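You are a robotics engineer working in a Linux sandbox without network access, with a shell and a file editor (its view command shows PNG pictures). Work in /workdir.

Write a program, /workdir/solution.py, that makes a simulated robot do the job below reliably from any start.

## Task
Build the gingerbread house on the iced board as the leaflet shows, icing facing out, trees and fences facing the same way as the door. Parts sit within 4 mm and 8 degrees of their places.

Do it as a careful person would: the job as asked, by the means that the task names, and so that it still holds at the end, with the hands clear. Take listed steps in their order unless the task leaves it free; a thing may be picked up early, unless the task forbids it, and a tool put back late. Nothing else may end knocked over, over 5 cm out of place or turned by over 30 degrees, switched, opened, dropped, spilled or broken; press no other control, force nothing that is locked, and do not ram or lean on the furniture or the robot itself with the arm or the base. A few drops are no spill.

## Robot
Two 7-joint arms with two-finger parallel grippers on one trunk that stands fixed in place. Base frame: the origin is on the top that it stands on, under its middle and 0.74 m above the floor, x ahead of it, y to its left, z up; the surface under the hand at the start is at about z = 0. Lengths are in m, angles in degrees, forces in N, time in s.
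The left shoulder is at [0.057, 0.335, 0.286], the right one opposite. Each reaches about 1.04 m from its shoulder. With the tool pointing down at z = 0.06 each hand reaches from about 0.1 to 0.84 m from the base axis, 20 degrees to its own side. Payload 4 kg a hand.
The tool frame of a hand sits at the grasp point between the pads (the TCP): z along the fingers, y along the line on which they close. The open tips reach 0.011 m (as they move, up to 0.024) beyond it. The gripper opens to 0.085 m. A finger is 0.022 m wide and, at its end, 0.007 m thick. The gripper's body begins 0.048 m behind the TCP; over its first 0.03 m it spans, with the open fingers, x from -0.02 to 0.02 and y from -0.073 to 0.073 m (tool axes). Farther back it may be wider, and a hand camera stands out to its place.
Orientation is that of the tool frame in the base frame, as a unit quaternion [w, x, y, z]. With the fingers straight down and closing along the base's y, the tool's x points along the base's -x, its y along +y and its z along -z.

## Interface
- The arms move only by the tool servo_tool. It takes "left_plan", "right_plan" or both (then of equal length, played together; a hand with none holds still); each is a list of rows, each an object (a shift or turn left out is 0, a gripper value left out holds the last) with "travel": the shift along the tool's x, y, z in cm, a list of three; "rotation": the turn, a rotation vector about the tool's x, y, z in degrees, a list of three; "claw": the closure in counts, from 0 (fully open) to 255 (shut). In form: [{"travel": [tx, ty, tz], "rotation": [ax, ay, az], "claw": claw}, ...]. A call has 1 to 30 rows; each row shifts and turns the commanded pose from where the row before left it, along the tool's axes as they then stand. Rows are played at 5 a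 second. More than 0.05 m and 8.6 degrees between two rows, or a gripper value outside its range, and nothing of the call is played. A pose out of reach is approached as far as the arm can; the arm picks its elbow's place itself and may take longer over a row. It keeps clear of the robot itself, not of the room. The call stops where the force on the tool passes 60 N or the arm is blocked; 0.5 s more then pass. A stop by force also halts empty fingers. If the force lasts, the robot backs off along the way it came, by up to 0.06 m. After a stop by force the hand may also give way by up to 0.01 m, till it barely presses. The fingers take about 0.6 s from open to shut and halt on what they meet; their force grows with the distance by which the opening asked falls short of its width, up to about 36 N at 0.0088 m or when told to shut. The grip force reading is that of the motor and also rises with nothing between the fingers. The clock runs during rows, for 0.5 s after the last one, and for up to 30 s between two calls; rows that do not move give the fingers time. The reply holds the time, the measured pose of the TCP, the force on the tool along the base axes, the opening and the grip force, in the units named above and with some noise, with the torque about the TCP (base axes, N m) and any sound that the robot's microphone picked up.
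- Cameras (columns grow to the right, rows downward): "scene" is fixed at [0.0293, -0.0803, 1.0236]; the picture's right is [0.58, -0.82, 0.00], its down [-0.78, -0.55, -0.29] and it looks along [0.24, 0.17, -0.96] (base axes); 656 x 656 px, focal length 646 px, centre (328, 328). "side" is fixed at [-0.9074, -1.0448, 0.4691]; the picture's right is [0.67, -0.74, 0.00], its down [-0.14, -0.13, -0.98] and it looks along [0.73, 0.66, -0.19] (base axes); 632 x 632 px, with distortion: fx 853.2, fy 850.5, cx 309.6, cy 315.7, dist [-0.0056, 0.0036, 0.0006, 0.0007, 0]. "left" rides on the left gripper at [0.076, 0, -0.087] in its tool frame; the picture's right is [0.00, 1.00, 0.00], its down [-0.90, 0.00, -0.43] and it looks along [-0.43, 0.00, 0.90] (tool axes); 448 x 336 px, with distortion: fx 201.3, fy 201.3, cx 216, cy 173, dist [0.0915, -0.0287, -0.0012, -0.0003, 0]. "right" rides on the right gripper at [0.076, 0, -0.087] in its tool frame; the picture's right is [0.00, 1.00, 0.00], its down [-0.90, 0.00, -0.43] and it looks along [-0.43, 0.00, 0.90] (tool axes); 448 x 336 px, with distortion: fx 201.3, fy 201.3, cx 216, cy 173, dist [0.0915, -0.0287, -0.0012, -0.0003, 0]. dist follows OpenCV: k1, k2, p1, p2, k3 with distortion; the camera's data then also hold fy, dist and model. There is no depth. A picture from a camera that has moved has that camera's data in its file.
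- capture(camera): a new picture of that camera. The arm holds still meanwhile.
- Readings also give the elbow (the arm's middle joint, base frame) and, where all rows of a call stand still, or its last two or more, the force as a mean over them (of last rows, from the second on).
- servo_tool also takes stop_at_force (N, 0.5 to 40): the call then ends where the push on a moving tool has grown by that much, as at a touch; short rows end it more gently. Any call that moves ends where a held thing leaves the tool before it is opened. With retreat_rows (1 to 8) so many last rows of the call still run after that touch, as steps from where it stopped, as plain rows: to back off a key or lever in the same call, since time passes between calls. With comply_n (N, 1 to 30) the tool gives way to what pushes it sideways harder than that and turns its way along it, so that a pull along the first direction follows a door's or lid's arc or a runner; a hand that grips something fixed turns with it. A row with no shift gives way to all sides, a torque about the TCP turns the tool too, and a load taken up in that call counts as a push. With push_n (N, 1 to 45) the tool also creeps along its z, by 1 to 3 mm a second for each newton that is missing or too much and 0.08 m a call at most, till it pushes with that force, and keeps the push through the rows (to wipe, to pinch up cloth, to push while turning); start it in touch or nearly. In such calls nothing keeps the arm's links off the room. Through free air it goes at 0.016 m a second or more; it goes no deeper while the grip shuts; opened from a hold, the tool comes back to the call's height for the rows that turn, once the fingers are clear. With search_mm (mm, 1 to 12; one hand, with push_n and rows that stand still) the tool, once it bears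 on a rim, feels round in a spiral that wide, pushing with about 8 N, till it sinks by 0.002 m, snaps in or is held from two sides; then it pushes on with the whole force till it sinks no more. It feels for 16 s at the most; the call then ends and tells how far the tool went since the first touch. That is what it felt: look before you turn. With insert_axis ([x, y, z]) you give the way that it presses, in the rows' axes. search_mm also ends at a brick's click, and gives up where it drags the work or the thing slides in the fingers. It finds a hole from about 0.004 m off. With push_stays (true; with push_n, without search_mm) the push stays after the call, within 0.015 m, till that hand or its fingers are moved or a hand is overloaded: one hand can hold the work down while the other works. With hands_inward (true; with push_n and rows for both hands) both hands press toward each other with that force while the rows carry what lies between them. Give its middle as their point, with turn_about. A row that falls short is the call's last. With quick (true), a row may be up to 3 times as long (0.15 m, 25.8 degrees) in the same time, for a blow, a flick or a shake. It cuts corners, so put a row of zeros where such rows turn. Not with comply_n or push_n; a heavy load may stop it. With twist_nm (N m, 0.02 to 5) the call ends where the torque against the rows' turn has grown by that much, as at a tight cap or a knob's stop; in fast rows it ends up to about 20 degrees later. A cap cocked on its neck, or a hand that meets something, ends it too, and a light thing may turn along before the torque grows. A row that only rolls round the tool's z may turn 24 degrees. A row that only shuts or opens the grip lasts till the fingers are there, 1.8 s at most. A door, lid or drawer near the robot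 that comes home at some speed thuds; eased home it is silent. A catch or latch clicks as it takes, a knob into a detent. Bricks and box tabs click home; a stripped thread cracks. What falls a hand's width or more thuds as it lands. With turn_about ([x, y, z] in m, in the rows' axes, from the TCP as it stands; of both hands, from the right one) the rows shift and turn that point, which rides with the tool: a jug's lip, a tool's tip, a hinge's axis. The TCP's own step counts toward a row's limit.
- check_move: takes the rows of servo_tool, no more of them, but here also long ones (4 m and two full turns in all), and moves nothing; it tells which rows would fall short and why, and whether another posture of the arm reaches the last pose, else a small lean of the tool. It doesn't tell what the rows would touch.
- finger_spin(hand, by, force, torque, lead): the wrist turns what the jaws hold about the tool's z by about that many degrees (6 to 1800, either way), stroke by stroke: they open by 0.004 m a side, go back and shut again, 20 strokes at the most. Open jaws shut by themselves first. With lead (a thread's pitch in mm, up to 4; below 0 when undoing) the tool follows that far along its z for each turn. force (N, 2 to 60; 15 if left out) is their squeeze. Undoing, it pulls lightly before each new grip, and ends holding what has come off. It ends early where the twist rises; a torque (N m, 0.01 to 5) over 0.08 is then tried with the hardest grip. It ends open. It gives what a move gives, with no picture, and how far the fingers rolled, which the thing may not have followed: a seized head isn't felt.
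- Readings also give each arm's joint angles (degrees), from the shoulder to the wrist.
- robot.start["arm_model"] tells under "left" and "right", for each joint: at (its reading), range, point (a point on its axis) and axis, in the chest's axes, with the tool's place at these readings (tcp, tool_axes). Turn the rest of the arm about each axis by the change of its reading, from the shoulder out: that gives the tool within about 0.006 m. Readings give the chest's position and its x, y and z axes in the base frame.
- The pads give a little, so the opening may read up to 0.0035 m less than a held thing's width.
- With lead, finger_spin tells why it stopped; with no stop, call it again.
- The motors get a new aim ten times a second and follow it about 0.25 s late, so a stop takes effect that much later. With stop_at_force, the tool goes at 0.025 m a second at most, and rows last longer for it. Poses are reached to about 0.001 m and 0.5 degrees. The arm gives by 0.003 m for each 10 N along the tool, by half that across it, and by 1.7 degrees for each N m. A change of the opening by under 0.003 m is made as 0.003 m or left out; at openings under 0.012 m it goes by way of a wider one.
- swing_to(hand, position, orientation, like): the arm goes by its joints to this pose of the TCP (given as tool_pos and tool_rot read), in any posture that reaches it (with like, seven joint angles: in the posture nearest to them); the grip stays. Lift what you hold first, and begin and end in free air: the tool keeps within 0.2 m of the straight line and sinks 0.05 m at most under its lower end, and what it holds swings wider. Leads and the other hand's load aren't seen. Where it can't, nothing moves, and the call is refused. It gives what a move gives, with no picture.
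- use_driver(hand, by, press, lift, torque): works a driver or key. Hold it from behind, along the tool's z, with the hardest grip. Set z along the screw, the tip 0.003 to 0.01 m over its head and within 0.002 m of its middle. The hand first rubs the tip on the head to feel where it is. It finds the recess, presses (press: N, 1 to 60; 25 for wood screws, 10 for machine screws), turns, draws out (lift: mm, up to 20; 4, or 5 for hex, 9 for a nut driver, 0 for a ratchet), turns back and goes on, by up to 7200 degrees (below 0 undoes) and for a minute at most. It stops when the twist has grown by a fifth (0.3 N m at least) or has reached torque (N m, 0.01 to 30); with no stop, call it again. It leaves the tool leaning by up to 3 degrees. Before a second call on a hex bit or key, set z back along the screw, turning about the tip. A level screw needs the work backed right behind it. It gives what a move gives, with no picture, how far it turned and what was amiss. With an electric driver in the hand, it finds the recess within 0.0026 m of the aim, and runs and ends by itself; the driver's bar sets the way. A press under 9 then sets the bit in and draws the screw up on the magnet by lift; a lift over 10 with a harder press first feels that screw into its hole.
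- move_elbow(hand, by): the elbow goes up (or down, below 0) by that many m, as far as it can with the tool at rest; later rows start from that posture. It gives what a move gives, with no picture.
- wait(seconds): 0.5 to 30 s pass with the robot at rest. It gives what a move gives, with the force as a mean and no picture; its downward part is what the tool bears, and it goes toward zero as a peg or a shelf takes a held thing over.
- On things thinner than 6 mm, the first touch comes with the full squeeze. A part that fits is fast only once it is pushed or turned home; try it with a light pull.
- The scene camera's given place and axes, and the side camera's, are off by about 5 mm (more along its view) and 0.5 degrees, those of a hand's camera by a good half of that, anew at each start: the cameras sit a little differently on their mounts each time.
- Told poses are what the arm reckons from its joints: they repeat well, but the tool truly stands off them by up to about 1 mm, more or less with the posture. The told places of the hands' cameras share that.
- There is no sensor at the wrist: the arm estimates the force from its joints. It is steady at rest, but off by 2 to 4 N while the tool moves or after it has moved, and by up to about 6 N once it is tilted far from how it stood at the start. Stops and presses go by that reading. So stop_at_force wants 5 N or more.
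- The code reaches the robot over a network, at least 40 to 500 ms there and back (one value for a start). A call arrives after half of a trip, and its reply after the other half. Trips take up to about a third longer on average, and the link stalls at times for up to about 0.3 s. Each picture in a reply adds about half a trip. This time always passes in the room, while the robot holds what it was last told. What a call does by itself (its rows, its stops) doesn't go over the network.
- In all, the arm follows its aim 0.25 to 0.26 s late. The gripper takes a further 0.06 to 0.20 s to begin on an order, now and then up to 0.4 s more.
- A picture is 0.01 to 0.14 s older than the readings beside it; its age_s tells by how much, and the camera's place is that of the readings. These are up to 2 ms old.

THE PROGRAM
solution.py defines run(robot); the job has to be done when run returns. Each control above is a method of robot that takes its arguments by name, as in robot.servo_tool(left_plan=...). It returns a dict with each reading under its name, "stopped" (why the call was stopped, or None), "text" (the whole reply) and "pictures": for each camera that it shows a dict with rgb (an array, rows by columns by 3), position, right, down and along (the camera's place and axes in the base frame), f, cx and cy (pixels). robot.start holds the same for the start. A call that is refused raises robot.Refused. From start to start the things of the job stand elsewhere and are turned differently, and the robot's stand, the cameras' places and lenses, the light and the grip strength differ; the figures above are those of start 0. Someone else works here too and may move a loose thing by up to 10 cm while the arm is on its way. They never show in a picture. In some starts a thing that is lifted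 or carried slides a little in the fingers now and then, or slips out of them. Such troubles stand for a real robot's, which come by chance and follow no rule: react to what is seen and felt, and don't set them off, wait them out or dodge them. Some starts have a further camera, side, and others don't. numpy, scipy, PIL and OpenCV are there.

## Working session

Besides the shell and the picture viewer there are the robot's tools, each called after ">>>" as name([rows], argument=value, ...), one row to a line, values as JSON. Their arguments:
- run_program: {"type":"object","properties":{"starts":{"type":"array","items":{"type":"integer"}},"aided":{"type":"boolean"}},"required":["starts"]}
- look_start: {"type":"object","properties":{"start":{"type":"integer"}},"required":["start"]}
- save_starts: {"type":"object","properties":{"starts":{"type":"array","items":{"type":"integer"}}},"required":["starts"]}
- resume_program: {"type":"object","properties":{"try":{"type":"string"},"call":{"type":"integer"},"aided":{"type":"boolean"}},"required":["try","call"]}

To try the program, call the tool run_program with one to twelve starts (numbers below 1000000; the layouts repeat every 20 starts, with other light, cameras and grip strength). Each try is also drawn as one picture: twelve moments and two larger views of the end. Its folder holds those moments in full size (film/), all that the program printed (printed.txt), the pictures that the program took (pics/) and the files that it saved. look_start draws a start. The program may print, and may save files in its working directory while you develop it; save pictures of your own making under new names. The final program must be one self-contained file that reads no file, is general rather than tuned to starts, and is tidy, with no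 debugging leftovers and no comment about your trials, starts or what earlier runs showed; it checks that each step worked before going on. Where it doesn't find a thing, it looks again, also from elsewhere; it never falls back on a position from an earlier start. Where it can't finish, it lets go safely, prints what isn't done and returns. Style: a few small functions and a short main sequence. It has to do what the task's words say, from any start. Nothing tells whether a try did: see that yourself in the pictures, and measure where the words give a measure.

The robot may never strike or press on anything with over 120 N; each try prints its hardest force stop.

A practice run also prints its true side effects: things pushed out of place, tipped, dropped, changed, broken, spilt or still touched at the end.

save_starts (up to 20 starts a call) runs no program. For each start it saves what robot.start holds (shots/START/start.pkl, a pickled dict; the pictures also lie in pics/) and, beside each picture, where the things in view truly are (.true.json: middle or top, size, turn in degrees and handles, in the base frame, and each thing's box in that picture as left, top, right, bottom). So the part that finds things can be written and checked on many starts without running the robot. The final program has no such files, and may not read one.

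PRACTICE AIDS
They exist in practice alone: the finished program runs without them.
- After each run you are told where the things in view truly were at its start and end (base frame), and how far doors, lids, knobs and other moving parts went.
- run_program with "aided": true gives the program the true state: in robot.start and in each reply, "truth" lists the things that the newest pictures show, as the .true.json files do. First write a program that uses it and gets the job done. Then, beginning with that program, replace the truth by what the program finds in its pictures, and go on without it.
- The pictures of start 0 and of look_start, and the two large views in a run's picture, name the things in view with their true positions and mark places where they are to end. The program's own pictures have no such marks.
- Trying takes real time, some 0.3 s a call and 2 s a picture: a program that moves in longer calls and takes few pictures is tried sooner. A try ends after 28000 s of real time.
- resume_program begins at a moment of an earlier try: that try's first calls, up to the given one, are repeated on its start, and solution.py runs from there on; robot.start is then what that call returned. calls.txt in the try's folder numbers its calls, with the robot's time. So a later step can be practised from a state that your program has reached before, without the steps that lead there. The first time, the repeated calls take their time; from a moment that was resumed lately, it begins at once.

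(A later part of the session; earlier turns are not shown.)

```bash
cd /workdir/dev; cat p1_geom.py p2_see.py
```

```text
from contextlib import contextmanager
from dataclasses import dataclass
from functools import lru_cache
from itertools import islice, product

import cv2
import numpy as np
from scipy.ndimage import map_coordinates
from scipy.spatial import cKDTree
from scipy.spatial.transform import Rotation

MM = 0.001
UP = np.array([0.0, 0.0, 1.0])
inv = np.linalg.inv
norm = np.linalg.norm


# ---------------------------------------------------------------- poses

def unit(v):
    return np.asarray(v, float) / (norm(v, axis=-1, keepdims=True) + 1e-12)


def frame(axes=np.eye(3), origin=(0, 0, 0)):
    T = np.eye(4)
    T[:3, :3], T[:3, 3] = axes, origin
    return T


def shift(x=0.0, y=0.0, z=0.0):
    return frame(origin=(x, y, z))


def turn(axis, degrees):
    return frame(Rotation.from_euler(axis, degrees, degrees=True).as_matrix())


def motion(twist):
    """The pose that a shift and a rotation vector stand for."""
    return frame(Rotation.from_rotvec(twist[3:]).as_matrix(), twist[:3])


def twist_of(T):
    return np.r_[T[:3, 3], Rotation.from_matrix(T[:3, :3]).as_rotvec()]


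def adjoint(T):
    R = T[:3, :3]
    return np.block([[R, np.cross(T[:3, 3], R.T).T], [np.zeros((3, 3)), R]])


def carry(T, points):
    return np.asarray(points) @ T[:3, :3].T + T[:3, 3]


def apart(A, B):
    """Distance (m) and angle (degrees) between two poses."""
    d = twist_of(inv(A) @ B)
    return norm(d[:3]), np.degrees(norm(d[3:]))


def spread(mm, degrees):
    """Six standard deviations of a pose."""
    return np.r_[np.broadcast_to(mm, 3) * MM, np.radians(np.broadcast_to(degrees, 3))]


DOWN = turn("y", 180)
LYING = turn("x", 90)


# ---------------------------------------------------------------- shapes

def rectangle(x0, x1, z0, z1):
    return [(x0, z0), (x1, z0), (x1, z1), (x0, z1)]


def circle(radius, x=0, z=0):
    angles = np.radians(np.arange(0, 360, 30))
    return np.c_[x + radius * np.cos(angles), z + radius * np.sin(angles)]


def mirrored(right_half):
    return right_half + [(-x, z) for x, z in right_half[::-1] if x]


class Prism:
    """An outline (x, z in mm, anticlockwise) drawn out along y, with rounded edges."""

    def __init__(self, outline, thickness, colour=None, radius=0.6, place=np.eye(4)):
        self.colour, self.radius, self.place = colour, radius * MM, place
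        outline = np.array(outline, float) * MM
        along = unit(np.roll(outline, -1, 0) - outline)
        self.normals = np.c_[along[:, 1], -along[:, 0]]
        before = np.roll(self.normals, 1, 0)
        mitre = (self.normals + before) / (1 + (self.normals * before).sum(1, keepdims=True))
        self.core = outline - self.radius * mitre
        self.half = thickness * MM / 2 - self.radius
        self.corners = carry(place, [[(x, y, z) for x, z in outline] for y in np.array([-0.5, 0.5]) * thickness * MM])

    def edges(self, step):
        """Rows of point, direction and the two normals that meet there, along all convex edges."""
        rows, y = [], np.array([0.0, 1.0, 0.0])
        core, normals = np.insert(self.core, 1, 0, 1), np.insert(self.normals, 1, 0, 1)
        for i, (a, b) in enumerate(zip(core, np.roll(core, -1, 0))):
            lines = [(a + s * self.half * y, b + s * self.half * y, normals[i], s * y) for s in (-1, 1)]
            if np.cross(normals[i], normals[i - 1])[1] > 0:
                lines.append((a - self.half * y, a + self.half * y, normals[i - 1], normals[i]))
            for p, q, first, second in lines:
                n = int(np.ceil(norm(q - p) / step))
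                rows += [(p + (q - p) * (k + 0.5) / n, unit(q - p), first, second) for k in range(n)]
        rows = np.array(rows) @ self.place[:3, :3].T
        rows[:, 0] += self.place[:3, 3]
        return rows

    def distance(self, points):
        """Signed distance of points from the surface."""
        p = carry(inv(self.place), points)
        side = np.roll(self.core, -1, 0) - self.core
        w = p[:, None, ::2] - self.core
        t = np.clip((w * side).sum(2) / (side * side).sum(1), 0, 1)
        across = norm(w - t[..., None] * side, axis=2).min(1)
        spans = (w[..., 1] >= 0) != (w[..., 1] >= side[:, 1])
        left = (side[:, 0] * w[..., 1] > side[:, 1] * w[..., 0]) == (side[:, 1] > 0)
        across[(spans & left).sum(1) % 2 == 1] *= -1
        d = np.c_[across, abs(p[:, 1]) - self.half]
        return norm(d.clip(0), axis=1) + d.max(1).clip(max=0) - self.radius


class Shape:
    def __init__(self, *prisms, step=2.5):
        self.prisms = prisms
        edges = [p.edges(step * MM) for p in prisms]
        self.edges = np.concatenate(edges)
        self.radii = np.concatenate([[p.radius] * len(e) for p, e in zip(prisms, edges)])
        self.colours = np.concatenate([[p.colour] * len(e) for p, e in zip(prisms, edges)])
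        self.outward = unit(self.edges[:, 2] + self.edges[:, 3])
        self.skin = self.edges[:, 0] + self.radii[:, None] * self.outward
        self.low, self.high = self.skin.min(0), self.skin.max(0)
        self.middle, self.colour = (self.low + self.high) / 2, prisms[0].colour

    def distance(self, points):
        return np.min([p.distance(points) for p in self.prisms], axis=0)

    def filling(self, step, depth=0.0):
        """A grid of points that lie at least this deep inside."""
        counts = np.round((self.high - self.low) / step).clip(1).astype(int)
        grid = self.low + (np.indices(counts).reshape(3, -1).T + 0.5) / counts * (self.high - self.low)
        return grid[self.distance(grid) < -depth]

    def probes(self, count=70):
        """Pairs of points just inside and just outside, and the colour inside."""
        pick = np.random.default_rng(0).permutation(len(self.skin))[:count]
        skin, out = self.skin[pick], self.outward[pick]
        return skin - 3.5 * MM * out, skin + 6 * MM * out, self.colours[pick]

    def rim(self, eye):
        """The outline as seen from eye: points, outward normals and colours."""
        point, along, first, second = self.edges.transpose(1, 0, 2)
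        sight = unit(point - eye)
        on = ((first * sight).sum(1) > 0) != ((second * sight).sum(1) > 0)
        out = unit(np.cross(sight, along))
        out *= np.sign((out * (first + second)).sum(1))[:, None]
        return (point + self.radii[:, None] * out)[on], out[on], along[on], self.colours[on]


class Sheet(Shape):
    """A white thing that is known by the edges in one of its faces: rows of point, outward normal and direction."""

    def __init__(self, prism, marks, margin):
        super().__init__(prism, step=20)
        self.marks, self.margin = np.array(marks).transpose(1, 0, 2), margin * MM

    def rim(self, eye):
        return (*self.marks, np.full(self.marks.shape[1], "white"))

    def probes(self, count=110):
        points, out, _ = self.marks[:, np.random.default_rng(0).permutation(self.marks.shape[1])[:count]]
        return points - self.margin * out, points + self.margin * out, np.full(len(points), "white")


def border(x, y, width, depth, sign, step=4):
    """Marks round a rectangle (mm) that is white inside (sign 1) or outside (sign -1)."""
    rows = []
    for out in np.array([(1, 0, 0), (-1, 0, 0), (0, 1, 0), (0, -1, 0)]):
        along = out[[1, 0, 2]]
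        reach, length = abs(out) @ (width, depth, 0) / 2, abs(along) @ (width, depth, 0) / 2
        for t in np.linspace(2 - length, length - 2, int(2 * length / step) + 1):
            rows.append((((x, y, 0) + out * reach + along * t) * MM, out * sign, along))
    return rows


def iced_board():
    """The origin is the middle of its top, and the fences stand at -y."""
    cuts = [(0, 35, 90.6, 97.6), (26, -52, 6.5, 6.5), (-66, -52, 19, 7.6), (66, -52, 19, 7.6),
            (-52, -94, 61, 7.6), (52, -94, 61, 7.6)]
    marks = border(0, 0, 196, 224, 1) + border(0, 35, 75.4, 82.4, 1) + [m for cut in cuts for m in border(*cut, -1)]
    return Sheet(Prism(rectangle(-98, 98, -18, 0), 224, "white"), marks, 4.2)


def leaflet():
    """The origin is the middle of its lower edge, and it leans toward +x."""
    lean = turn("y", -60.5)[:3, :3]
    marks = [np.array(m) @ lean.T for m in border(152, 0, 304, 420, 1, 8) if m[0][0] < 0.2]
    return Sheet(Prism([(0, 0), (193, 0), (150, 265)], 420, "white"), marks, 8)


class Hold:
    """An upright tool pose at a place for the pads, the width there, and the tool's leans about its closing axis.

    The finger tips stay above floor. Lengths are given in mm, and the place is that on the piece posed as in rest.
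    """

    def __init__(self, place, width, leans, floor=-1000, cost=0.0, heading=0, rest=np.eye(4)):
        self.pose = inv(rest) @ shift(*np.array(place) * MM) @ turn("z", heading) @ DOWN
        self.width, self.leans, self.floor, self.cost = width * MM, leans, floor * MM, cost


def both_ways(*leans):
    return tuple(sorted({0, *leans, *(-lean for lean in leans)}))


class Part(Shape):
    """A kind of piece, with its origin under its middle and z up as it stands in the house.

    makeshifts: holds that only serve to lay it elsewhere; sunk: how deep (mm) it sits in the board; rest: how it
    stands or lies at first.
    """

    def __init__(self, name, prisms, holds, makeshifts=(), sunk=0, rest=np.eye(4)):
        super().__init__(*prisms)
        self.name, self.holds, self.makeshifts, self.rest = name, holds, list(makeshifts), rest
        self.sunk, self.flat = sunk * MM, len(prisms) == 1 and sunk > 0


class Plate(Part):
    """A flat biscuit that stands in a rack, with its icing toward -y."""

    def __init__(self, name, right_half, places, colour="brown"):
        holds = [Hold((x, 0, z), 7, both_ways(8, 16, 30), 15, 0.3 * rank) for rank, (x, z) in enumerate(places)]
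        super().__init__(name, [Prism(mirrored(right_half), 7, colour)], holds, sunk=12, rest=shift(z=6 * MM))


def gumdrop(x, colour):
    return Prism(np.r_[circle(9, x, 15)[:7], circle(9, x, 9)[6:], [(x + 9, 9)]], 18, colour, 8.6)


class Lollipop(Part):
    """A ball on a stick. The stick is as pale as the board, so its edges are known by any contrast."""

    def __init__(self):
        rest = shift(z=11 * MM) @ turn("y", 82) @ shift(z=-57 * MM)
        prisms = [Prism(circle(11, 0, 57), 22, "red", 10.5), Prism(circle(3), 47, "white", 0.3, shift(z=23.5 * MM) @ LYING)]
        ball = Hold((0, 0, 11), 22, both_ways(10, 22, 29, 37, 44, 52, 59, 66), rest=rest)
        stick = Hold((-28, 0, 6), 6, both_ways(10, 20), cost=1.5, rest=rest)
        ends = [Hold((-23, -lean / 10, 7), 68, [lean], cost=3, heading=90, rest=rest) for lean in both_ways(10, 20, 30)]
        super().__init__("lollipop", prisms, [ball], [stick, *ends], 12, rest)

    def rim(self, eye):
        centre = 57 * MM * UP
        side = unit(np.cross(eye, UP))
        below = unit(np.cross(centre - eye, side))
        angles = np.radians(np.arange(40, 321, 14))[:, None]
        ball = np.cos(angles) * below * -np.sign(below[2]) + np.sin(angles) * side
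        stick = [(z * MM * UP + 3 * MM * s * side, s * side, UP) for z in range(2, 44, 2) for s in (1, -1)]
        end = unit(np.cross(side, UP)) * np.sign(np.cross(side, UP) @ eye) * np.sign(eye[2])
        tip = [(2.2 * MM * unit(end + t * side), -UP, np.cross(UP, unit(end + t * side))) for t in (-0.5, 0, 0.5)]
        rows = np.r_[np.stack([centre + 11 * MM * ball, ball, np.cross(ball, unit(centre - eye))], 1), stick, tip]
        return (*rows.transpose(1, 0, 2), np.where(np.arange(len(rows)) < len(ball), "red", "any"))


class Wall(Plate):
    """Between the gables its outline is brown on brown, so the bars of its two windows count as edges too."""

    def __init__(self):
        super().__init__("wall", [(41, 0), (41, 64)], [(0, 48)])
        x, z, steps = np.array([1.0, 0, 0]), UP, (-7, -5, -3, 3, 5, 7)
        self.bars = np.array([((np.array([middle, -3.8, 36]) + bar * across + step * along) * MM, across, along)
                              for middle in (-19.3, 19.3) for across, along, pitch in ((x, z, 10), (z, x, 11))
                              for bar in (-pitch, 0, pitch) for step in steps]).transpose(1, 0, 2)

    def rim(self, eye):
        outline = super().rim(eye)
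        if unit(eye - self.middle)[1] > -0.55:
            return outline
        return [np.concatenate(pair) for pair in zip(outline, (*self.bars, np.full(self.bars.shape[1], "icing")))]


GABLE = Plate("gable", [(45, 0), (45, 46), (56.5, 56.5), (61.3, 62.2), (56.6, 66.2), (52, 61), (0, 104.7)], [(0, 82)])
WALL = Wall()
TREE = Plate("tree", [(9, 0), (9, 18), (21, 18), (14, 35), (16, 35), (9, 51), (11, 51), (0, 70)], [(0, 48), (0, 56)], "green")
FENCE = Plate("fence", [(30, 0), (30, 33), (24, 38), (18, 33), (12, 38), (6, 33), (0, 38)], [(0, 28), (0, 34), (-12, 34), (12, 34)])
SLAB = Part("roof slab",
            [Prism(rectangle(-59, 59, 0, 7), 66, "brown"), gumdrop(-42, "yellow"), gumdrop(0, "red"), gumdrop(42, "yellow")],
            [Hold((0, 0, 4), 66, both_ways(15, 30, 45), 1.5)],
            [Hold((0, 0, 8), 17, both_ways(12, 24), 8.5, 2, heading) for heading in (0, 45, 90, 135)])
CHIMNEY = Part("chimney", [Prism([(0, 13), (16, 0), (16, 38), (-16, 38), (-16, 0)], 22, "red")],
               [Hold((0, 0, 27), 22, both_ways(15, 30, 45), 16), Hold((0, 0, 27), 32, both_ways(15, 30, 45), 16, 0.3, 90)])
LOLLIPOP = Lollipop()
BOARD = iced_board()
LEAFLET = leaflet()
WINDOW_WALL = Shape(Prism([(193, 0), (400, 0), (400, 1200), (150, 1200), (150, 280), (193, 280)], 3000), step=900)
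UNSEEN = Shape(Prism([(-900, 0), (400, 0), (400, 280), (130, 280), (35, 115), (-900, 115)], 3000), step=900)
POST = Shape(Prism(circle(58), 70, place=shift(z=0.035) @ LYING),
             Prism([(-110, 60), (78, 60), (78, 112), (10, 112), (-120, 900), (-170, 900)], 52), step=900)


def reach_of_tips(gap):
    """How far the finger tips stand beyond the TCP at this opening."""
    return np.sqrt(0.05715 ** 2 - (gap / 2 - 0.0049) ** 2) - 0.0332


@lru_cache(None)
def gripper(gap_mm):
    """Fingers, links and palm in the tool frame."""
    y, z = gap_mm / 2, reach_of_tips(gap_mm * MM) / MM
    finger = [(y, z), (y, z - 38), (y - 1, z - 56), (y + 28, z - 60), (y + 26, z - 49), (y + 13, z - 40), (y + 12, z - 7), (y + 7, z)]
    inner = [(y, z - 42), (5, -78), (21, -78), (y + 16, z - 42)]
    outer = [(y + 20, z - 52), (min(y + 28, 52), -96), (63, -100), (66, -84), (y + 32, z - 51)]
    prisms = [Prism(rectangle(-44, 44, -150, -70), 70, place=turn("z", 90))]
    for side in (90, -90):
        prisms += [Prism(outline, width, place=turn("z", side)) for outline, width in ((finger, 22), (inner, 39), (outer, 28))]
    shape = Shape(*prisms, step=7)
    shape.skin = np.r_[shape.skin, shape.filling(0.013)]
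    shape.skin = shape.skin[shape.skin[:, 2] > -0.105]
    return shape


@dataclass(eq=False)
class Body:
    """share: how much of its outline the pictures showed when it was found; step: the one that set it in the house."""
    shape: Shape
    pose: np.ndarray
    share: float = 0.7
    step: object = None

    @property
    def middle(self):
< truncated lines 338-405 >
... if shape is WALL else mask

    def likeness(self, colour):
        """How much each pixel looks like a colour, 0 to 1."""
        if not self.maps:
            rgb = cv2.GaussianBlur(self.rgb, (0, 0), 0.6) / self.camera.white.astype(np.float32)
            r, g, b = np.log(rgb + 5).transpose(2, 0, 1)
            u, v = r - g, b - g
            self.maps = {
                "brown": ramp(u, 0.27, 0.42) * ramp(u + v, 0.48, 0.34) * ramp(u + v, -0.3, -0.12),
                "red": ramp(u, 0.32, 0.5) * ramp(u + 1.5 * v, 0.08, 0.26),
                "green": ramp(u, -0.08, -0.28) * ramp(v, -0.1, -0.3),
                "yellow": ramp(u + v, -0.35, -0.6) * ramp(u, -0.05, 0.08),
                "white": rgb.min(2) / np.percentile(rgb.min(2), 98),
                "wood": ramp(u, 0.04, 0.09) * ramp(u, 0.36, 0.28) * ramp(v, -0.03, -0.08) * ramp(v, -0.5, -0.4),
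            }
        return self.maps[colour]

    def bare(self):
        """How much each pixel looks like the bare table."""
        r, g, b = np.log(cv2.GaussianBlur(self.rgb, (0, 0), 1.2) + 5).transpose(2, 0, 1)
        wood = (self.likeness("wood") > 0.9) & (self.likeness("white") < 0.6) & (self.covered([]) == 0)
        if wood.sum() < 500:
            return self.likeness("wood").astype(np.float32)
        off = np.hypot(r - g - np.median((r - g)[wood]), b - g - np.median((b - g)[wood]))
        return (ramp(off, 0.075, 0.05) * (g < np.median(g[wood]) + 0.45)).astype(np.float32)

    def filled(self, colour):
        """The likeness with the thin lines of icing closed."""
        image = self.likeness(colour).astype(np.float32)
        if colour in ("brown", "green", "red"):
            return cv2.morphologyEx(image, cv2.MORPH_CLOSE, np.ones((5, 5), np.uint8))
        return image.clip(max=1)


def sample(image, pixels, order=1):
    return map_coordinates(image, np.moveaxis(pixels[..., ::-1], -1, 0), order=order, mode="nearest")


def find_edges(shot, colour, pixels, normals, reach):
    """Where each normal leaves the colour, in pixels from its start, and whether it clearly does."""
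    steps = np.arange(-reach - 2.5, reach + 2.6, 0.5)
    line = pixels[:, None] + steps[:, None] * normals[:, None]
    if colour == "any":
        profile = np.stack([np.log(sample(shot.rgb[..., c], line) + 5) for c in range(3)], -1)
    else:
        profile = sample(shot.likeness(colour), line)
    three = (profile[:, :-2] + profile[:, 1:-1] + profile[:, 2:]) / 3
    fall, sharp, steps = three[:, :-6] - three[:, 6:], profile[:, 3:-5] - profile[:, 5:-3], steps[4:-4]
    if colour == "any":
        fall, sharp = np.sqrt(norm(fall, axis=2)), np.sqrt(norm(sharp, axis=2))
    best = np.argmax((fall + 0.5 * sharp) * (1 - 0.3 * abs(steps) / reach), axis=1)
    clear = fall[np.arange(len(best)), best] > (0.15 if colour == "white" else 0.4)
    offset = steps[best]
    for _ in range(2):
        line = pixels[:, None] + (offset[:, None] + np.linspace(-2, 2, 9))[..., None] * normals[:, None]
        rgb = np.stack([sample(shot.rgb[..., c], line) for c in range(3)], -1)
        contrast = rgb[:, 0] - rgb[:, -1]
        share = ((rgb - rgb[:, -1:]) * contrast[:, None]).sum(2) / ((contrast ** 2).sum(1)[:, None] + 1)
        offset = offset + (share[:, 1:-1].sum(1) / 2 - 1.75).clip(-0.8, 0.8)
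    return offset, clear


def find_icing(shot, pixels, normals, reach):
    """Where each normal crosses a line of icing, in pixels from its start, and whether it clearly does."""
    steps = np.arange(-reach - 2, reach + 2.1, 0.5)
    profile = sample(shot.rgb[..., 2], pixels[:, None] + steps[:, None] * normals[:, None]) + 5
    windows = np.lib.stride_tricks.sliding_window_view(profile, 9, axis=1)
    ridge = np.log(windows[..., 3:6].mean(2) / windows[..., [0, -1]].max(2))
    rows, best = np.arange(len(pixels)), np.argmax(ridge * (1 - 0.3 * abs(steps[4:-4]) / reach), axis=1)
    mass = (windows[rows, best] - windows[rows, best][:, [0, -1]].max(1, keepdims=True)).clip(1e-3)
    return steps[4:-4][best] + mass @ np.linspace(-2, 2, 9) / mass.sum(1), ridge[rows, best] > 0.25


def visible_rim(shot, shape, T, mask, floor):
    """Of the outline that nothing hides: pixels, normals, colours, how far a twist moves each along its normal, and
    how much each counts, which is little on an edge that is seen end on."""
    eye = carry(inv(T), shot.pose[:3, 3])
    points, out, along, colours = shape.rim(eye)
    pixels = shot.pixels(points, T)
    tangent = unit(shot.pixels(points + 1e-4 * along, T) - pixels)
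    normals = tangent[:, ::-1] * [1, -1]
    normals *= np.sign(((shot.pixels(points + 1e-4 * out, T) - pixels) * normals).sum(1))[:, None]
    slope = np.stack([((shot.pixels(points + 1e-5 * e, T) - pixels) * normals).sum(1) for e in np.eye(3)], 1) / 1e-5
    worth = ramp(norm(np.cross(along, unit(points - eye)), axis=1), 0.1, 0.6)
    free = (sample(mask, pixels, 0) <= (colours == "icing")) & (carry(T, points)[:, 2] > floor)
    return pixels[free], normals[free], colours[free], np.c_[slope, np.cross(points, slope)][free], worth[free]


def equations(jacobian, colours, offset, weight):
    """Normal equations for a small motion, allowing for the whole outline looking a little swollen or shrunk."""
    rows = np.c_[jacobian, colours != "icing", offset]
    sums = rows.T * weight @ rows
    sums -= np.outer(sums[6], sums[6]) / (sums[6, 6] + 0.4 ** -2)
    return sums[:6, :6], sums[:6, 7]


def measure(shot, shape, T, mask, reach, floor=-1.0):
    """Normal equations for moving the shape onto its edges, and counts of edges met and due."""
    pixels, normals, colours, jacobian, worth = visible_rim(shot, shape, T, mask, floor)
    offset, clear = np.zeros(len(pixels)), np.zeros(len(pixels), bool)
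    for colour in set(colours):
        own = colours == colour
        lines = pixels[own], normals[own], reach
        offset[own], clear[own] = find_icing(shot, *lines) if colour == "icing" else find_edges(shot, colour, *lines)
    weight = worth * clear / (1 + (offset / (0.3 * reach)) ** 2) / (0.5 * reach) ** 2
    return *equations(jacobian, colours, offset, weight), worth[clear & (abs(offset) < 1.2)].sum(), worth.sum()


def loosened(hessian, gradient, shot, T, slack):
    """The same equations, allowing for the camera's pose being a little off in this shot."""
    to_shape = adjoint(inv(T) @ shot.pose)
    damp = inv(np.eye(6) + hessian @ to_shape @ np.diag(slack ** 2) @ to_shape.T)
    return damp @ hessian, damp @ gradient


SLACK = spread(0.3, 0.06)


def prior_for(shape, sigma):
    to_centre = adjoint(shift(*-shape.middle))
    return to_centre.T @ np.diag(sigma ** -2.0) @ to_centre


@dataclass
class Match:
    """A fitted pose, with the numbers of outline points that meet an edge and that are in view."""
    pose: np.ndarray = None
    met: float = 0
    due: float = 0

    @property
    def share(self):
        return self.met / max(self.due, 12)

    @property
    def evidence(self):
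        return self.met - 0.5 * (self.due - self.met)


def fit(shots, shape, guess, sigma, bodies=(), reaches=(6, 4, 3, 2, 1.5, 1.5), floor=-1.0, slack=SLACK):
    """The pose near a guess (sigma: in the shape's axes) that lays the outline on the pictures' edges."""
    masks = [shot.hiding(shape, guess, bodies) for shot in shots]
    T, prior = guess, prior_for(shape, sigma)
    for reach in reaches:
        hessian, gradient, met, due = prior.copy(), prior @ twist_of(inv(T) @ guess), 0, 0
        for shot, mask in zip(shots, masks):
            h, g, m, d = measure(shot, shape, T, mask, reach, floor)
            h, g = loosened(h, g, shot, T, slack)
            hessian, gradient, met, due = hessian + h, gradient + g, met + m, due + d
        T = T @ motion(np.linalg.solve(hessian, gradient))
    return Match(T, met, due)


def best_fit(shots, shape, guesses, sigma, bodies=(), **options):
    """The best match from several first guesses."""
    fits = [fit(shots, shape, T, sigma, bodies, **options) for T in guesses]
    return max(fits, key=lambda found: found.evidence, default=Match())


def insight(shot, shape, T, room):
    """How much a picture would tell about the pose of a shape on the board, as a normal matrix."""
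    *_, colours, jacobian, worth = visible_rim(shot, shape, T, shot.hiding(shape, T, room.pieces()), room.icing)
    return equations(jacobian, colours, np.zeros(len(colours)), worth)[0]


def face_colours(shot, piece, bodies):
    """Of the face that a flat piece shows: whether it is the -y one, whether it is iced, and whether it has a red door."""
    eye = carry(inv(piece.pose), shot.pose[:3, 3])
    points = piece.shape.filling(2 * MM, 2.4 * MM) * [1, 0, 1] + [0, np.sign(eye[1]) * 3.5 * MM, 0]
    pixels = shot.pixels(points, piece.pose)
    nearer = [b for b in bodies if carry(inv(piece.pose), b.middle)[1] * np.sign(eye[1]) > 0.01]
    free = (sample(shot.covered(nearer, 1), pixels, 0) == 0) & (points[:, 2] > piece.shape.sunk + 3 * MM)
    door = free & (abs(points[:, 0]) < 8 * MM) & (abs(points[:, 2] - 31 * MM) < 9 * MM)
    icing = (sample(shot.likeness(piece.shape.colour), pixels[free]) < 0.6).sum() / max(free.sum(), 1)
    red = (sample(shot.likeness("red"), pixels[door]) > 0.5).sum() / max(door.sum(), 1)
    return eye[1] < 0, icing, red, free.mean()


def calibrate(shots, board):
    """Adjust the cameras' mounts and the board's pose to all these pictures of the board."""
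    cameras = list(dict.fromkeys(shot.camera for shot in shots))
    masks, guess = [shot.covered([]) for shot in shots], board
    prior = np.concatenate([spread([20, 20, 0.7], [0.1, 0.1, 5])] + [c.doubt for c in cameras]) ** -2.0
    for reach in (9, 7, 5, 3, 2, 1.5, 1.5):
        drift = np.concatenate([twist_of(inv(board) @ guess)] + [-twist_of(c.mount) for c in cameras])
        hessian, gradient = np.diag(prior), prior * drift
        for shot, mask in zip(shots, masks):
            h, g = loosened(*measure(shot, BOARD, board, mask, reach)[:2], shot, board, SLACK)
            link, k = np.eye(6, len(prior)), 6 + 6 * cameras.index(shot.camera)
            link[:, k:k + 6] = -adjoint(inv(board) @ shot.pose)
            hessian, gradient = hessian + link.T @ h @ link, gradient + link.T @ g
        steps = np.linalg.solve(hessian, gradient).reshape(-1, 6)
        board = board @ motion(steps[0])
        for camera, step in zip(cameras, steps[1:]):
            camera.mount = camera.mount @ motion(step)
    return board


def balance_white(shots, board):
    """Take each camera's white from the board."""
    for camera in {shot.camera for shot in shots}:
        colours = []
        for shot in (shot for shot in shots if shot.camera is camera):
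            pixels = shot.pixels(BOARD.probes()[0], board)
            pixels = pixels[sample(shot.covered([]), pixels, 0) == 0]
            colours.append(np.column_stack([sample(shot.rgb[..., c], pixels) for c in range(3)]))
            shot.maps = {}
        colours = np.concatenate(colours)
        if len(colours) > 20:
            camera.white = np.median(colours, axis=0) / np.median(colours[:, 1])


CELL = 3 * MM
TABLE = np.stack(np.meshgrid(np.arange(-0.2, 0.85, CELL), np.arange(-0.8, 0.8, CELL), indexing="ij"), -1)


class Overlay:
    """Several pictures laid over each other on level planes above the table."""

    def __init__(self, shots, bodies=()):
        self.shots, self.layers = shots, {}
        self.clear = [1.0 - shot.covered(bodies, 1).astype(np.float32) for shot in shots]

    def votes(self, images, z):
        """Per cell at this height: the sum of the images over the views that see it, and their number."""
        total, count = 0, 0
        coarse, cells = np.insert(TABLE[::4, ::4], 2, z, axis=-1), np.indices(TABLE.shape[:2], np.float32)[::-1] / 4
        for shot, image, clear in zip(self.shots, images, self.clear):
            pixels = cv2.remap(shot.pixels(coarse).astype(np.float32), *cells, cv2.INTER_LINEAR, borderMode=cv2.BORDER_REPLICATE)
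            seen = cv2.remap(clear, pixels, None, cv2.INTER_NEAREST)
            total, count = total + seen * cv2.remap(image, pixels, None, cv2.INTER_LINEAR), count + seen
        return total, count

    def layer(self, colour, z):
        key = colour, round(z / 0.006) * 0.006
        if key not in self.layers:
            total, count = self.votes([shot.filled(colour) for shot in self.shots], key[1])
            self.layers[key] = (total / count.clip(min(1.5, len(self.shots)))) ** 2
        return self.layers[key]

    def clutter(self):
        """Points up to a hand's height at which most of the views do not see the bare table."""
        images, points, standing = [shot.bare() for shot in self.shots], [], True
        for z in np.arange(0.006, 0.11, 0.012):
            total, count = self.votes(images, z)
            standing = standing & (total < 0.4 * count)
            solid = cv2.morphologyEx(standing.astype(np.uint8), cv2.MORPH_OPEN, np.ones((4, 4), np.uint8))[::2, ::2] > 0
            points.append(np.insert(TABLE[::2, ::2][solid], 2, z, 1))
        return np.concatenate(points)

    def search(self, shape, rest, count, floor=0.0, angles=np.arange(0, 360, 5), where=True):
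        """The likeliest poses of a shape that lies as in rest, at any place and heading."""
        inside, outside, colours = shape.probes()
        centre = carry(rest, shape.middle) * [1, 1, 0]
        inside, outside = carry(rest, inside) - centre, carry(rest, outside) - centre
        keep = inside[:, 2] > floor
        inside, outside, colours = inside[keep], outside[keep], colours[keep]
        core = np.argmin(norm(inside[:, :2], axis=1) + (colours != colours[0]))
        near = np.ones((2 * int(norm(inside[core, :2]) / CELL) + 1,) * 2, np.uint8)
        likely = (cv2.dilate(self.layer(colours[core], inside[core, 2]), near) > 0.3) & where
        likely[:50], likely[-40:], likely[:, :50], likely[:, -50:] = 0, 0, 0, 0
        if likely.sum() > 12000:
            likely[::2], likely[:, ::2] = 0, 0
        cells = np.flatnonzero(likely)
        turns, score = np.array([turn("z", a)[:2, :3] for a in angles]), np.zeros((len(angles), len(cells)), np.float32)
        for points, weight in ((inside, 1.0), (outside, -1.0)):
            for point, colour in zip(points, colours):
                offsets = np.round(turns @ point / CELL).astype(int) @ [TABLE.shape[1], 1]
                score += weight / len(points) * self.layer(colour, max(point[2], 0)).take(cells + offsets[:, None], mode="clip")
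        places, found = TABLE.reshape(-1, 2)[cells], []
        while len(found) < count and score.size and score.max() > 0.05:
            a, c = np.unravel_index(score.argmax(), score.shape)
            found.append(shift(*places[c]) @ turn("z", angles[a]) @ shift(*-centre) @ rest)
            period = 360 if shape in (BOARD, LOLLIPOP) else 180
            alike = abs((angles - angles[a] + period / 2) % period - period / 2) < 25
            score[np.ix_(alike, norm(places - places[c], axis=1) < 0.02)] = 0
        return found
```

```bash
cd /workdir/dev; sed -n 334,340p p1_geom.py; sed -n 1,70p p2_see.py
```

```text
    step: object = None

    @property
    def middle(self):
        return carry(self.pose, self.shape.middle)


# ---------------------------------------------------------------- pictures

SPHERE = unit(np.indices((3, 3, 3)).reshape(3, -1).T - 1)


def ramp(value, zero, one):
    return np.clip((value - zero) / (one - zero), 0, 1)


class Camera:
    """What has been learnt about one camera: the error of its told pose and its white."""

    def __init__(self, doubt):
        self.mount, self.doubt, self.white = np.eye(4), doubt, np.ones(3)


class Shot:
    """A picture, with the grippers (bodies) and arm links (balls) as they stood."""

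    def __init__(self, data, camera, hands, balls):
        u, _, v = np.linalg.svd(np.column_stack([data["right"], data["down"], data["along"]]))
        self.told, self.camera, self.hands, self.balls = frame(u @ v, data["position"]), camera, hands, balls
        self.rgb = data["rgb"].astype(np.float32)
        self.focal = np.array([data["f"], data.get("fy", data["f"])])
        self.centre = np.array([data["cx"], data["cy"]])
        self.dist = data.get("dist", np.zeros(5))
        self.nudge, self.maps = np.eye(4), {}

    @property
    def pose(self):
        return self.told @ self.camera.mount @ self.nudge

    def pixels(self, points, T=np.eye(4)):
        q = carry(inv(self.pose) @ T, points)
        x, y = np.moveaxis((q[..., :2] / q[..., 2:].clip(1e-3)).clip(-1.7, 1.7), -1, 0)
        k1, k2, p1, p2, k3 = self.dist
        r = x * x + y * y
        s = r.clip(max=2.5)
        g = 1 + s * (k1 + s * (k2 + s * k3))
        bent = np.stack([x * g + 2 * p1 * x * y + p2 * (r + 2 * x * x), y * g + p1 * (r + 2 * y * y) + 2 * p2 * x * y], -1)
        return bent * self.focal + self.centre

    def covered(self, bodies, margin=3):
        """Mask of the pixels that these bodies or the robot may cover."""
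        mask = np.zeros(self.rgb.shape[:2], np.uint8)
        for body in list(bodies) + self.hands:
            for prism in body.shape.prisms:
                if carry(inv(self.pose) @ body.pose, prism.corners)[..., 2].max() > 0:
                    near, far = np.round(self.pixels(prism.corners, body.pose)).astype(np.int32)
                    sides = np.stack([near, np.roll(near, 1, 0), np.roll(far, 1, 0), far], 1)
                    for face in (near, far, *sides):
                        cv2.fillPoly(mask, [face], 1)
        depth = carry(inv(self.pose), self.balls[:, :3])[:, 2]
        for ball in self.balls[depth > self.balls[:, 3]]:
            cv2.fillConvexPoly(mask, cv2.convexHull(self.pixels(ball[:3] + ball[3] * SPHERE).astype(np.int32)), 1)
        mask[:2], mask[-2:], mask[:, :2], mask[:, -2:] = 1, 1, 1, 1
        return cv2.dilate(mask, np.ones((2 * margin + 1,) * 2, np.uint8))

    def hiding(self, shape, T, bodies):
        """Per pixel: 1 where a shape's outline may be hidden or mistaken, 2 where a wall's icing may be hidden too."""
        eye = self.pose[:3, 3]
        reach = norm(carry(T, shape.skin) - eye, axis=1).max()
        alike = ("red", "green") if shape is LOLLIPOP else (shape.colour,)
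        mask = self.covered([b for b in bodies if b.shape.colour in alike or norm(b.middle - eye) < reach])
        return mask + self.covered([b for b in bodies if carry(inv(T), b.middle)[1] < 0], 2) if shape is WALL else mask

    def likeness(self, colour):
        """How much each pixel looks like a colour, 0 to 1."""
```

```bash
cd /workdir/dev; cat p3_arm.py
```

```text
# ---------------------------------------------------------------- arms

class Trouble(Exception):
    """A step did not go as it should."""


LENS = frame(np.column_stack([[0, 1, 0], unit([-0.902, 0, -0.431]), unit([-0.431, 0, 0.902])]), (0.076, 0, -0.087))
HAND_BALLS = np.array([(0.084, 0, -0.103, 0.03), (0.06, 0, -0.12, 0.025), (-0.04, 0, -0.11, 0.028), (0, 0, -0.12, 0.046),
                       (0.055, 0.025, -0.165, 0.032), (0.055, -0.025, -0.165, 0.032)])
OPEN = 0.085


def between(A, B, count):
    """Poses along the straight line from A to B."""
    spin = twist_of(inv(A) @ B)[3:]
    return np.array([frame(A[:3, :3] @ Rotation.from_rotvec(spin * t).as_matrix(), A[:3, 3] + t * (B - A)[:3, 3])
                     for t in np.arange(1, count + 1) / count])


def viewpoint(target, distance, heading, tilt, roll):
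    """The tool pose whose camera looks at a point toward a heading, tilted from straight down."""
    sight = turn("z", heading) @ turn("y", -tilt) @ DOWN @ turn("z", 90 + roll) @ shift(z=-distance)
    return shift(*target) @ sight @ turn("x", -13) @ inv(LENS)


class Kinematics:
    def __init__(self, model, chest):
        self.at, self.limits = np.array(model["at"]), np.array(model["range"])
        self.points, self.axes = np.array(model["point"]) + chest, unit(model["axis"])
        self.tool = frame(np.array(model["tool_axes"]).T, model["tcp"] + chest)
        self.repertoire = self.low_postures(300000)

    def low_postures(self, count):
        """Of so many postures drawn at random, the easy ones that have the camera low over the table, with its poses."""
        draw = np.random.default_rng(0)
        q = draw.uniform([-70, -20, 0, 15, 0, 0, -165], [105, 85, 0, 142, 0, 0, 165], (count, 7))
        q[:, [2, 4, 5]] = draw.normal(0, [25, 45, 40], (count, 3))
        q[:, 5] += 180 - q[:, 1] - q[:, 3]
        lenses = np.concatenate([self.chain(some)[2] for some in np.array_split(q, 30)]) @ LENS
        keep = (abs(lenses[:, 2, 3] - 0.2) < 0.12) & (self.slack(q).min(1) > 10)
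        return q[keep], lenses[keep]

    def chain(self, q):
        """The joints' places and axes and the tool's pose, for rows of joint angles."""
        R, t, points, axes = np.tile(np.eye(3), (len(q), 1, 1)), np.zeros((len(q), 3)), [], []
        for point, axis, angle in zip(self.points, self.axes, np.radians(q - self.at).T[..., None, None]):
            points.append(R @ point + t)
            axes.append(R @ axis)
            K = np.cross(axis, np.eye(3)).T
            R = R @ (np.eye(3) + np.sin(angle) * K + (1 - np.cos(angle)) * (K @ K))
            t = points[-1] - R @ point
        tool = np.tile(np.eye(4), (len(q), 1, 1))
        tool[:, :3, :3], tool[:, :3, 3] = R, t
        return np.stack(points, 1), np.stack(axes, 1), tool @ self.tool

    def solve(self, goals, q, rounds=25):
        """Joint angles near q that reach the goals, and which of them do."""
        q = np.array(q, float)
        for _ in range(rounds):
            points, axes, tool = self.chain(q)
            error = np.c_[(goals - tool)[:, :3, 3], 0.15 * np.cross(tool[:, :3, :3], goals[:, :3, :3], axis=1).sum(2)]
            J = np.concatenate([np.cross(axes, tool[:, None, :3, 3] - points), 0.3 * axes], 2)
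            step = np.degrees(J @ np.linalg.solve(J.transpose(0, 2, 1) @ J + 1e-4 * np.eye(6), error[..., None]))[..., 0]
            q += step / (abs(step).max(1, keepdims=True) / 20).clip(1)
            q[:, 1::2] = q[:, 1::2].clip(*self.limits[1::2].T)
        return q, (norm(error, axis=1) < 0.5 * MM) & ((tool * goals)[:, :3, :3].sum((1, 2)) > 2)

    def slack(self, q):
        return np.minimum(q - self.limits[:, 0], self.limits[:, 1] - q)

    def strain(self, q):
        """How awkward postures are: near the joints' ends, twisted, or with a low elbow."""
        slack = self.slack(q)
        cost = (((35 - slack).clip(0) / 25) ** 2).sum(1) + 0.3 * ((q[:, [2, 4]] / 90) ** 2).sum(1)
        cost += ((0.55 - self.chain(q)[0][:, 3, 2]).clip(0) / 0.1) ** 2 + ((15 - q[:, 5]).clip(0) / 20) ** 2
        return np.where((slack > [8, 8, 8, 3, 8, 4, 10]).all(1), cost, np.inf)

    def postures(self, goals):
        """For each goal the least awkward joint angles and their strain (infinite if out of reach)."""
        swivels = np.array([0, 25, -25, 55, -55, 90, -90])
        goals = np.repeat(goals, len(swivels), 0)
        swivel = np.resize(swivels, len(goals))
        wrist = goals[:, :3, 3] - 0.31 * goals[:, :3, 2] - self.points[1]
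        q = np.tile([0.0, 25, 0, 100, 0, 60, 0], (len(goals), 1))
        q[:, 0] = np.degrees(np.arctan2(wrist[:, 1], wrist[:, 0])) * self.axes[0, 2] + 0.75 * swivel
        q[:, 2] = swivel
        _, axes, tool = self.chain(q)
        q[:, 6] = np.degrees(np.arctan2((np.cross(tool[:, :3, 0], goals[:, :3, 0]) * axes[:, 6]).sum(1),
                                        (tool[:, :3, 0] * goals[:, :3, 0]).sum(1)))
        q, reached = self.solve(goals, q)
        q = (q + 180) % 360 - 180
        strain = np.where(reached, self.strain(q), np.inf).reshape(-1, len(swivels))
        best = strain.argmin(1)
        return q[best + len(swivels) * np.arange(len(best))], strain.min(1)

    def balls(self, q):
        """Balls (x, y, z, radius) that enclose the upper arm, forearm and wrist."""
        points = self.chain(q)[0]
        parts = [np.insert(points[:, a] + t * (points[:, b] - points[:, a]), 3, radius, 1)
                 for a, b, radius, n in ((1, 3, 0.06, 9), (3, 5, 0.052, 8), (5, 6, 0.048, 6))
                 for t in np.linspace(0, 1, n)]
        return np.stack(parts, 1)


def hand_balls(tools, gap):
    """Balls that enclose the whole hand, for each tool pose."""
    fingers = [(0, s * (gap / 2 + y), z, r) for s in (-1, 1) for y, z, r in ((0.004, 0.005, 0.02), (0.015, -0.045, 0.035))]
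    balls = np.r_[HAND_BALLS, fingers]
    return np.array([np.c_[carry(T, balls[:, :3]), balls[:, 3]] for T in tools])


def load_balls(tools, load):
    """Small balls on a load (a body in the tool frame, or None), for each tool pose."""
    points = [carry(T @ load.pose, load.shape.skin[::5]) for T in tools] if load else [np.zeros((0, 3))]
    return np.insert(np.concatenate(points), 3, 0.002, 1)


def ball_gap(first, second):
    first, second = first.reshape(-1, 1, 4), second.reshape(1, -1, 4)
    return (norm(first[..., :3] - second[..., :3], axis=2) - first[..., 3] - second[..., 3]).min()


class Room:
    """Where everything is known to stand, and the grasps at which a hand met something (bumps).

    Travelling hands keep out of unseen, as loose things may be anywhere in it.
    """

    def __init__(self):
        self.post, self.loose, self.built, self.bumps = Body(POST, np.eye(4)), [], [], []
        self.fixed, self.board, self.unseen, self.clutter = [self.post], None, None, None

    @property
    def icing(self):
        """The height under which a piece on the board can't be told from its slot."""
        return self.board.pose[2, 3] + 2 * MM

    def pieces(self, but=None):
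        return [piece for piece in self.loose + self.built if piece is not but]

    def bodies(self, but=None):
        return [body for body in self.fixed + [self.board] if body] + self.pieces(but)

    @contextmanager
    def without(self, piece):
        lists = self.loose, self.built
        self.loose, self.built = [[p for p in pieces if p is not piece] for pieces in lists]
        yield
        self.loose, self.built = lists

    def move_board(self, pose):
        for piece in self.built:
            piece.pose = pose @ inv(self.board.pose) @ piece.pose
        self.board.pose = pose

    def off_clutter(self, balls):
        """Each ball's distance from the things that are seen but not known."""
        return self.clutter.query(balls[:, :3], distance_upper_bound=0.12)[0] - balls[:, 3] - 0.005

    def clearance(self, balls, travelling=False):
        """The least distance between these balls and anything in the room."""
        if travelling or self.clutter is None:
            return distance_from(self.bodies() + [self.unseen] * bool(self.unseen), balls)
        return min(distance_from(self.bodies(), balls), self.off_clutter(balls).min())


def distance_from(bodies, balls, table=True):
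    """The least distance, up to 0.05 m, between balls and these bodies or the table."""
    least = min(0.05, (balls[:, 2] - balls[:, 3]).min() if table else 1)
    for body in bodies:
        local = carry(inv(body.pose), balls[:, :3])
        near = norm(np.maximum(body.shape.low - local, local - body.shape.high).clip(0), axis=1) - balls[:, 3] < least
        if near.any():
            least = min(least, (body.shape.distance(local[near]) - balls[near, 3]).min())
    return least


class Arm:
    def __init__(self, robot, side, room):
        self.robot, self.side, self.room = robot, side, room
        self.kin = Kinematics(robot.start["arm_model"][side], np.array(robot.start["chest position"]))
        self.column = np.array([(*self.kin.points[0, :2], z, 0.055 + 0.015 * (z > 0.27)) for z in np.arange(0, 0.72, 0.05)])
        self.stand = self.column[:6]
        self.camera, self.other, self.load, self.source = Camera(spread(3, 0.4)), None, None, None
        self.note(robot.start)
        self.aim, self.claw = self.tool, 0

    def note(self, reply):
        w, x, y, z = reply[self.side + "_tool_rot"]
        self.tool = frame(Rotation.from_quat([x, y, z, w]).as_matrix(), reply[self.side + "_tool_pos"])
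        self.q, self.gap = np.array(reply[self.side + "_joint angles"]), reply[self.side + "_finger_gap"]
        self.grip = reply[self.side + "_finger_force"]
        self.reply = reply  # DEV
        heard(self)  # DEV
        return reply["stopped"]

    @contextmanager
    def supposing(self, gap):
        actual, self.gap = self.gap, gap
        yield
        self.gap = actual

    def hand(self):
        return Body(gripper(round(self.gap / MM)), self.tool)

    def bulk(self):
        """Balls that enclose this arm, its stand and its hand as they are now."""
        return np.r_[self.stand, self.balls([self.tool], self.q[None], self.gap)[0]]

    def outline(self, tools, q, gap):
        """Balls on the arm and the gripper at these poses, with a margin that grows away from the finger tips."""
        skin = gripper(round(gap / MM)).skin
        margins = 0.05 * (reach_of_tips(gap) - skin[:, 2])
        balls = self.balls(tools, q, gap)[:, :-4].reshape(-1, 4)
        return np.concatenate([balls + [0, 0, 0, 0.004]] + [np.c_[carry(T, skin), margins] for T in tools])

    def off_itself(self, tools, q):
        """The least distance of the hand from its own stand and upper arm at these poses."""
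        pairs = zip(hand_balls(tools, self.gap), self.kin.balls(q))
        return min(ball_gap(hand, np.r_[self.stand, links[:7]]) for hand, links in pairs) - 0.005

    def balls(self, tools, q, gap):
        """Balls that enclose the arm and its hand at these poses."""
        return np.concatenate([self.kin.balls(q), hand_balls(tools, gap)], 1)

    def off_other(self, tools, q, parked=False):
        """The least distance at these poses from the other arm, as it is now or when it is parked."""
        return ball_gap(self.balls(tools, q, self.gap), self.other.column if parked else self.other.bulk())

    def clearance(self, tools, q, travelling=False, load=None):
        """The least distance of the arm and its load from the room at these poses."""
        least = min(self.room.clearance(self.outline(tools, q, self.gap), travelling), self.off_itself(tools, q))
        return min(least, self.room.clearance(load_balls(tools, load))) if load else least

    def glide(self, *goals, step=0.04, **options):
        """Move straight through these poses; tells why the move was stopped, if it was."""
        rows, last = [], self.aim
        for goal in goals:
            distance, angle = apart(last, goal)
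            for pose in between(last, goal, int(max(distance / step, angle / 8)) + 1):
                d, last = twist_of(inv(last) @ pose), pose
                rows.append({"travel": (d[:3] * 100).tolist(), "rotation": np.degrees(d[3:]).tolist()})
        for i in range(0, len(rows), 30):
            stopped = self.note(self.robot.servo_tool(**{self.side + "_plan": rows[i:i + 30]}, **options))
            if stopped:
                self.aim = self.tool
                return stopped
        self.aim = goals[-1]
        return None

    def move(self, *goals, **options):
        stopped = self.glide(*goals, **options)
        if stopped:
            raise Trouble(f"the {self.side} arm was stopped: {stopped}")

    def settle(self, goal):
        """Bring the load's foot closely to where this tool pose has it, making up for what the arm falls short."""
        self.move(shift(*(self.aim - self.tool)[:3, 3] / 2) @ goal)
        for _ in range(3):
            short = ((goal - self.tool) @ self.load.pose)[:3, 3]
            if norm(short) > 0.3 * MM:
                self.move(shift(*0.8 * short) @ self.aim)

    def fingers(self, gap):
        claw = min(round(255 * (1 - gap / OPEN)), 255)
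        if claw != self.claw:
            self.claw = claw
            self.note(self.robot.servo_tool(**{self.side + "_plan": [{"claw": claw}]}))

    def pinch(self, width, firm):
        """Close on a brittle thing, anew and a little further each time, till the grip is about this firm (N)."""
        self.fingers(width)
        for under, enough in zip(np.arange(2, 8) * MM / 3, (firm, firm / 2, 0.8, 0.8, 0.8, 0.8)):
            if self.holding() and self.gap > width - under + 1.25 * MM:
                break
            self.fingers(width + 5 * MM)
            self.fingers(width - under)
            say("    pinch", under, self.gap, self.grip)  # DEV
            if self.grip > enough:
                break

    def holding(self):
        return self.grip > 0.8

    def swing(self, goal, q):
        x, y, z, w = Rotation.from_matrix(goal[:3, :3]).as_quat()
        stopped = self.note(self.robot.swing_to(hand=self.side, position=goal[:3, 3].tolist(),
                                                orientation=[w, x, y, z], like=q.tolist()))
        self.aim = self.tool if stopped else goal
        if stopped:
            raise Trouble(f"the {self.side} arm was stopped: {stopped}")

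    def look(self):
        data = self.robot.capture(camera=self.side)["pictures"][self.side]
        shot = Shot(data, self.camera, [self.hand(), self.other.hand()], np.r_[self.bulk()[:15], self.other.bulk()[:-4]])
        keep(shot, self.side)  # DEV
        return shot

    def imagine(self, tool, hands, balls=np.zeros((0, 4))):
        """What a picture from a tool pose would cover, with the grippers and these balls standing as given."""
        shot = Shot(self.robot.start["pictures"][self.side], self.camera, hands, balls)
        shot.told = tool @ LENS
        return shot

    def follow(self, q, poses):
        """The joint angles at these poses when they are reached one by one from q, or None."""
        way = [q]
        for pose in poses:
            q, reached = self.kin.solve(pose[None], way[-1][None], 10)
            if not reached[0] or self.kin.slack(q).min() < 2:
                return None
            way.append(q[0])
        return np.array(way[1:])

    def lifted(self, pose, q, height, load):
        """A clear pose at this height over a pose, if need be drawn toward the middle, and its joint angles; or None."""
        inward = unit([0.3 - pose[0, 3], 0.4 * self.stand[0, 1] - pose[1, 3], 0])
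        for aside in (0, 0.04, 0.08):
            line = between(pose, shift(*(max(0, height - pose[2, 3]) * UP + aside * inward)) @ pose, 4)
            way = self.follow(q, line)
            if way is not None and self.clearance(line[-1:], way[-1:], True, load) > 0.01:
                balls = np.r_[self.outline(line, way, self.gap), load_balls(line, load)]
                if distance_from(self.room.bodies(), balls) > (0.002 if aside else -0.004):
                    return line[-1], way[-1]
        return None

    def between_stops(self, first, last):
        """Tool poses and joint angles on the way by the joints from one stop to the next."""
        way = np.linspace(first[1], last[1], 3 + int(abs(last[1] - first[1]).max() / 7))
        tools = self.kin.chain(way)[2]
        tools[[0, -1]] = first[0], last[0]
        return tools, way

    def is_clear(self, stops, load, alone):
        """Whether the way by these stops has room enough, or about as much as its ends have."""
        tools, way = map(np.concatenate, zip(*map(self.between_stops, stops, stops[1:])))
        ends = tools[[0, -1]], way[[0, -1]]
        if self.off_other(tools, way, alone) < np.clip(self.off_other(*ends, alone) - 0.004, 0.002, 0.015):
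            return False
        return self.clearance(tools, way, True, load) > np.clip(self.clearance(*ends, True, load) - 0.005, 0.008, 0.02)

    def route(self, start, q_start, goal, q_goal, load=None, alone=False):
        """The stops (pose, joint angles) of a clear way between two poses: as low as may be, or else with the arm drawn in."""
        ends = []
        for height in (0, 0.17, 0.2, 0.23, 0.27, 0.32):
            first = self.lifted(start, q_start, height, load)
            last = first and self.lifted(goal, q_goal, height, load)
            if last:
                ends.append((first, last))
                if self.is_clear(ends[-1], load, alone):
                    return ends[-1]
        for (first, last), share, fold in product(ends[::-2], (0.5, 0.75, 0.25, 1, 0), ((0, 104), (20, 85), (-14, 120))):
            q = first[1] + share * (last[1] - first[1])
            q[1:6] = fold[0], 0, fold[1], 0, 180 - sum(fold)
            stops = first, (self.kin.chain(q[None])[2][0], q), last
            if self.is_clear(stops, load, alone):
                return stops
        return None

    def travel(self, goal, q):
        """Take the hand and its load to a pose; tells whether there was a way."""
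        stops = self.route(self.aim, self.q, goal, q, self.load)
        if stops is None:
            return False
        if apart(self.aim, stops[0][0])[0] > 0.003:
            self.move(stops[0][0], step=0.025)
        try:
            for tools, way in map(self.between_stops, stops, stops[1:]):
                legs = 1 + int(norm(np.diff(tools[:, :3, 3], axis=0), axis=1).sum() / 0.45)
                for i in np.linspace(0, len(way) - 1, legs + 1)[1:].astype(int):
                    self.swing(tools[i], way[i])
        except self.robot.Refused as refusal:
            say("REFUSED", refusal, self.q, way[i].round())  # DEV
            return False
        if apart(self.aim, goal)[0] > 0.001:
            self.move(goal, step=0.025)
        return apart(self.tool, goal)[0] < 0.005

    def go_to_any(self, goals, costs=0.0, margin=0.015):
        """Go to the handiest of these poses that is clear; tells whether there was one."""
        goals = np.array(goals)
        postures, strain = self.kin.postures(goals)
        total = strain + costs + abs(postures - self.q).max(1) / 150
        for i in np.argsort(total)[:np.isfinite(total).sum()][:150]:
            pose, q = goals[[i]], postures[[i]]
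            if self.off_other(pose, q) > 0.02 and self.clearance(pose, q) > margin and self.travel(pose[0], q[0]):
                return True
        return False

    def view(self, target, distance, heading, tilt, asides=(0, 25, -25, 60, -60, 120, -120, 180), steep=(1, 0.4)):
        """A picture of a point, from as near to this direction as the room allows, or None."""
        options = np.array([(far, aside, s, roll) for far in (0, 0.05) for aside in asides for s in steep for roll in (0, 90, 180, 270)])
        goals = [viewpoint(target, distance + far, heading + aside, tilt * s, roll) for far, aside, s, roll in options]
        costs = 20 * options[:, 0] + (abs(options[:, 1]) / 60 + 1 - options[:, 2]) * tilt / 20
        return self.look() if self.go_to_any(goals, costs) else None

    def park(self):
        """Go out to the side, clear of the work and of the other arm."""
        side = np.sign(self.kin.points[0, 1])
        goals = [shift(0.2, 0.6 * side, 0.26) @ turn("z", a) @ DOWN for a in range(0, 360, 45)]
        return apart(self.tool, goals[0])[0] < 0.02 or self.go_to_any(goals)

    def clear_the_way(self):
        """Have the other arm park, if need be after this one; tells whether it has."""
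        return self.other.park() or (self.park() and self.other.park())
```

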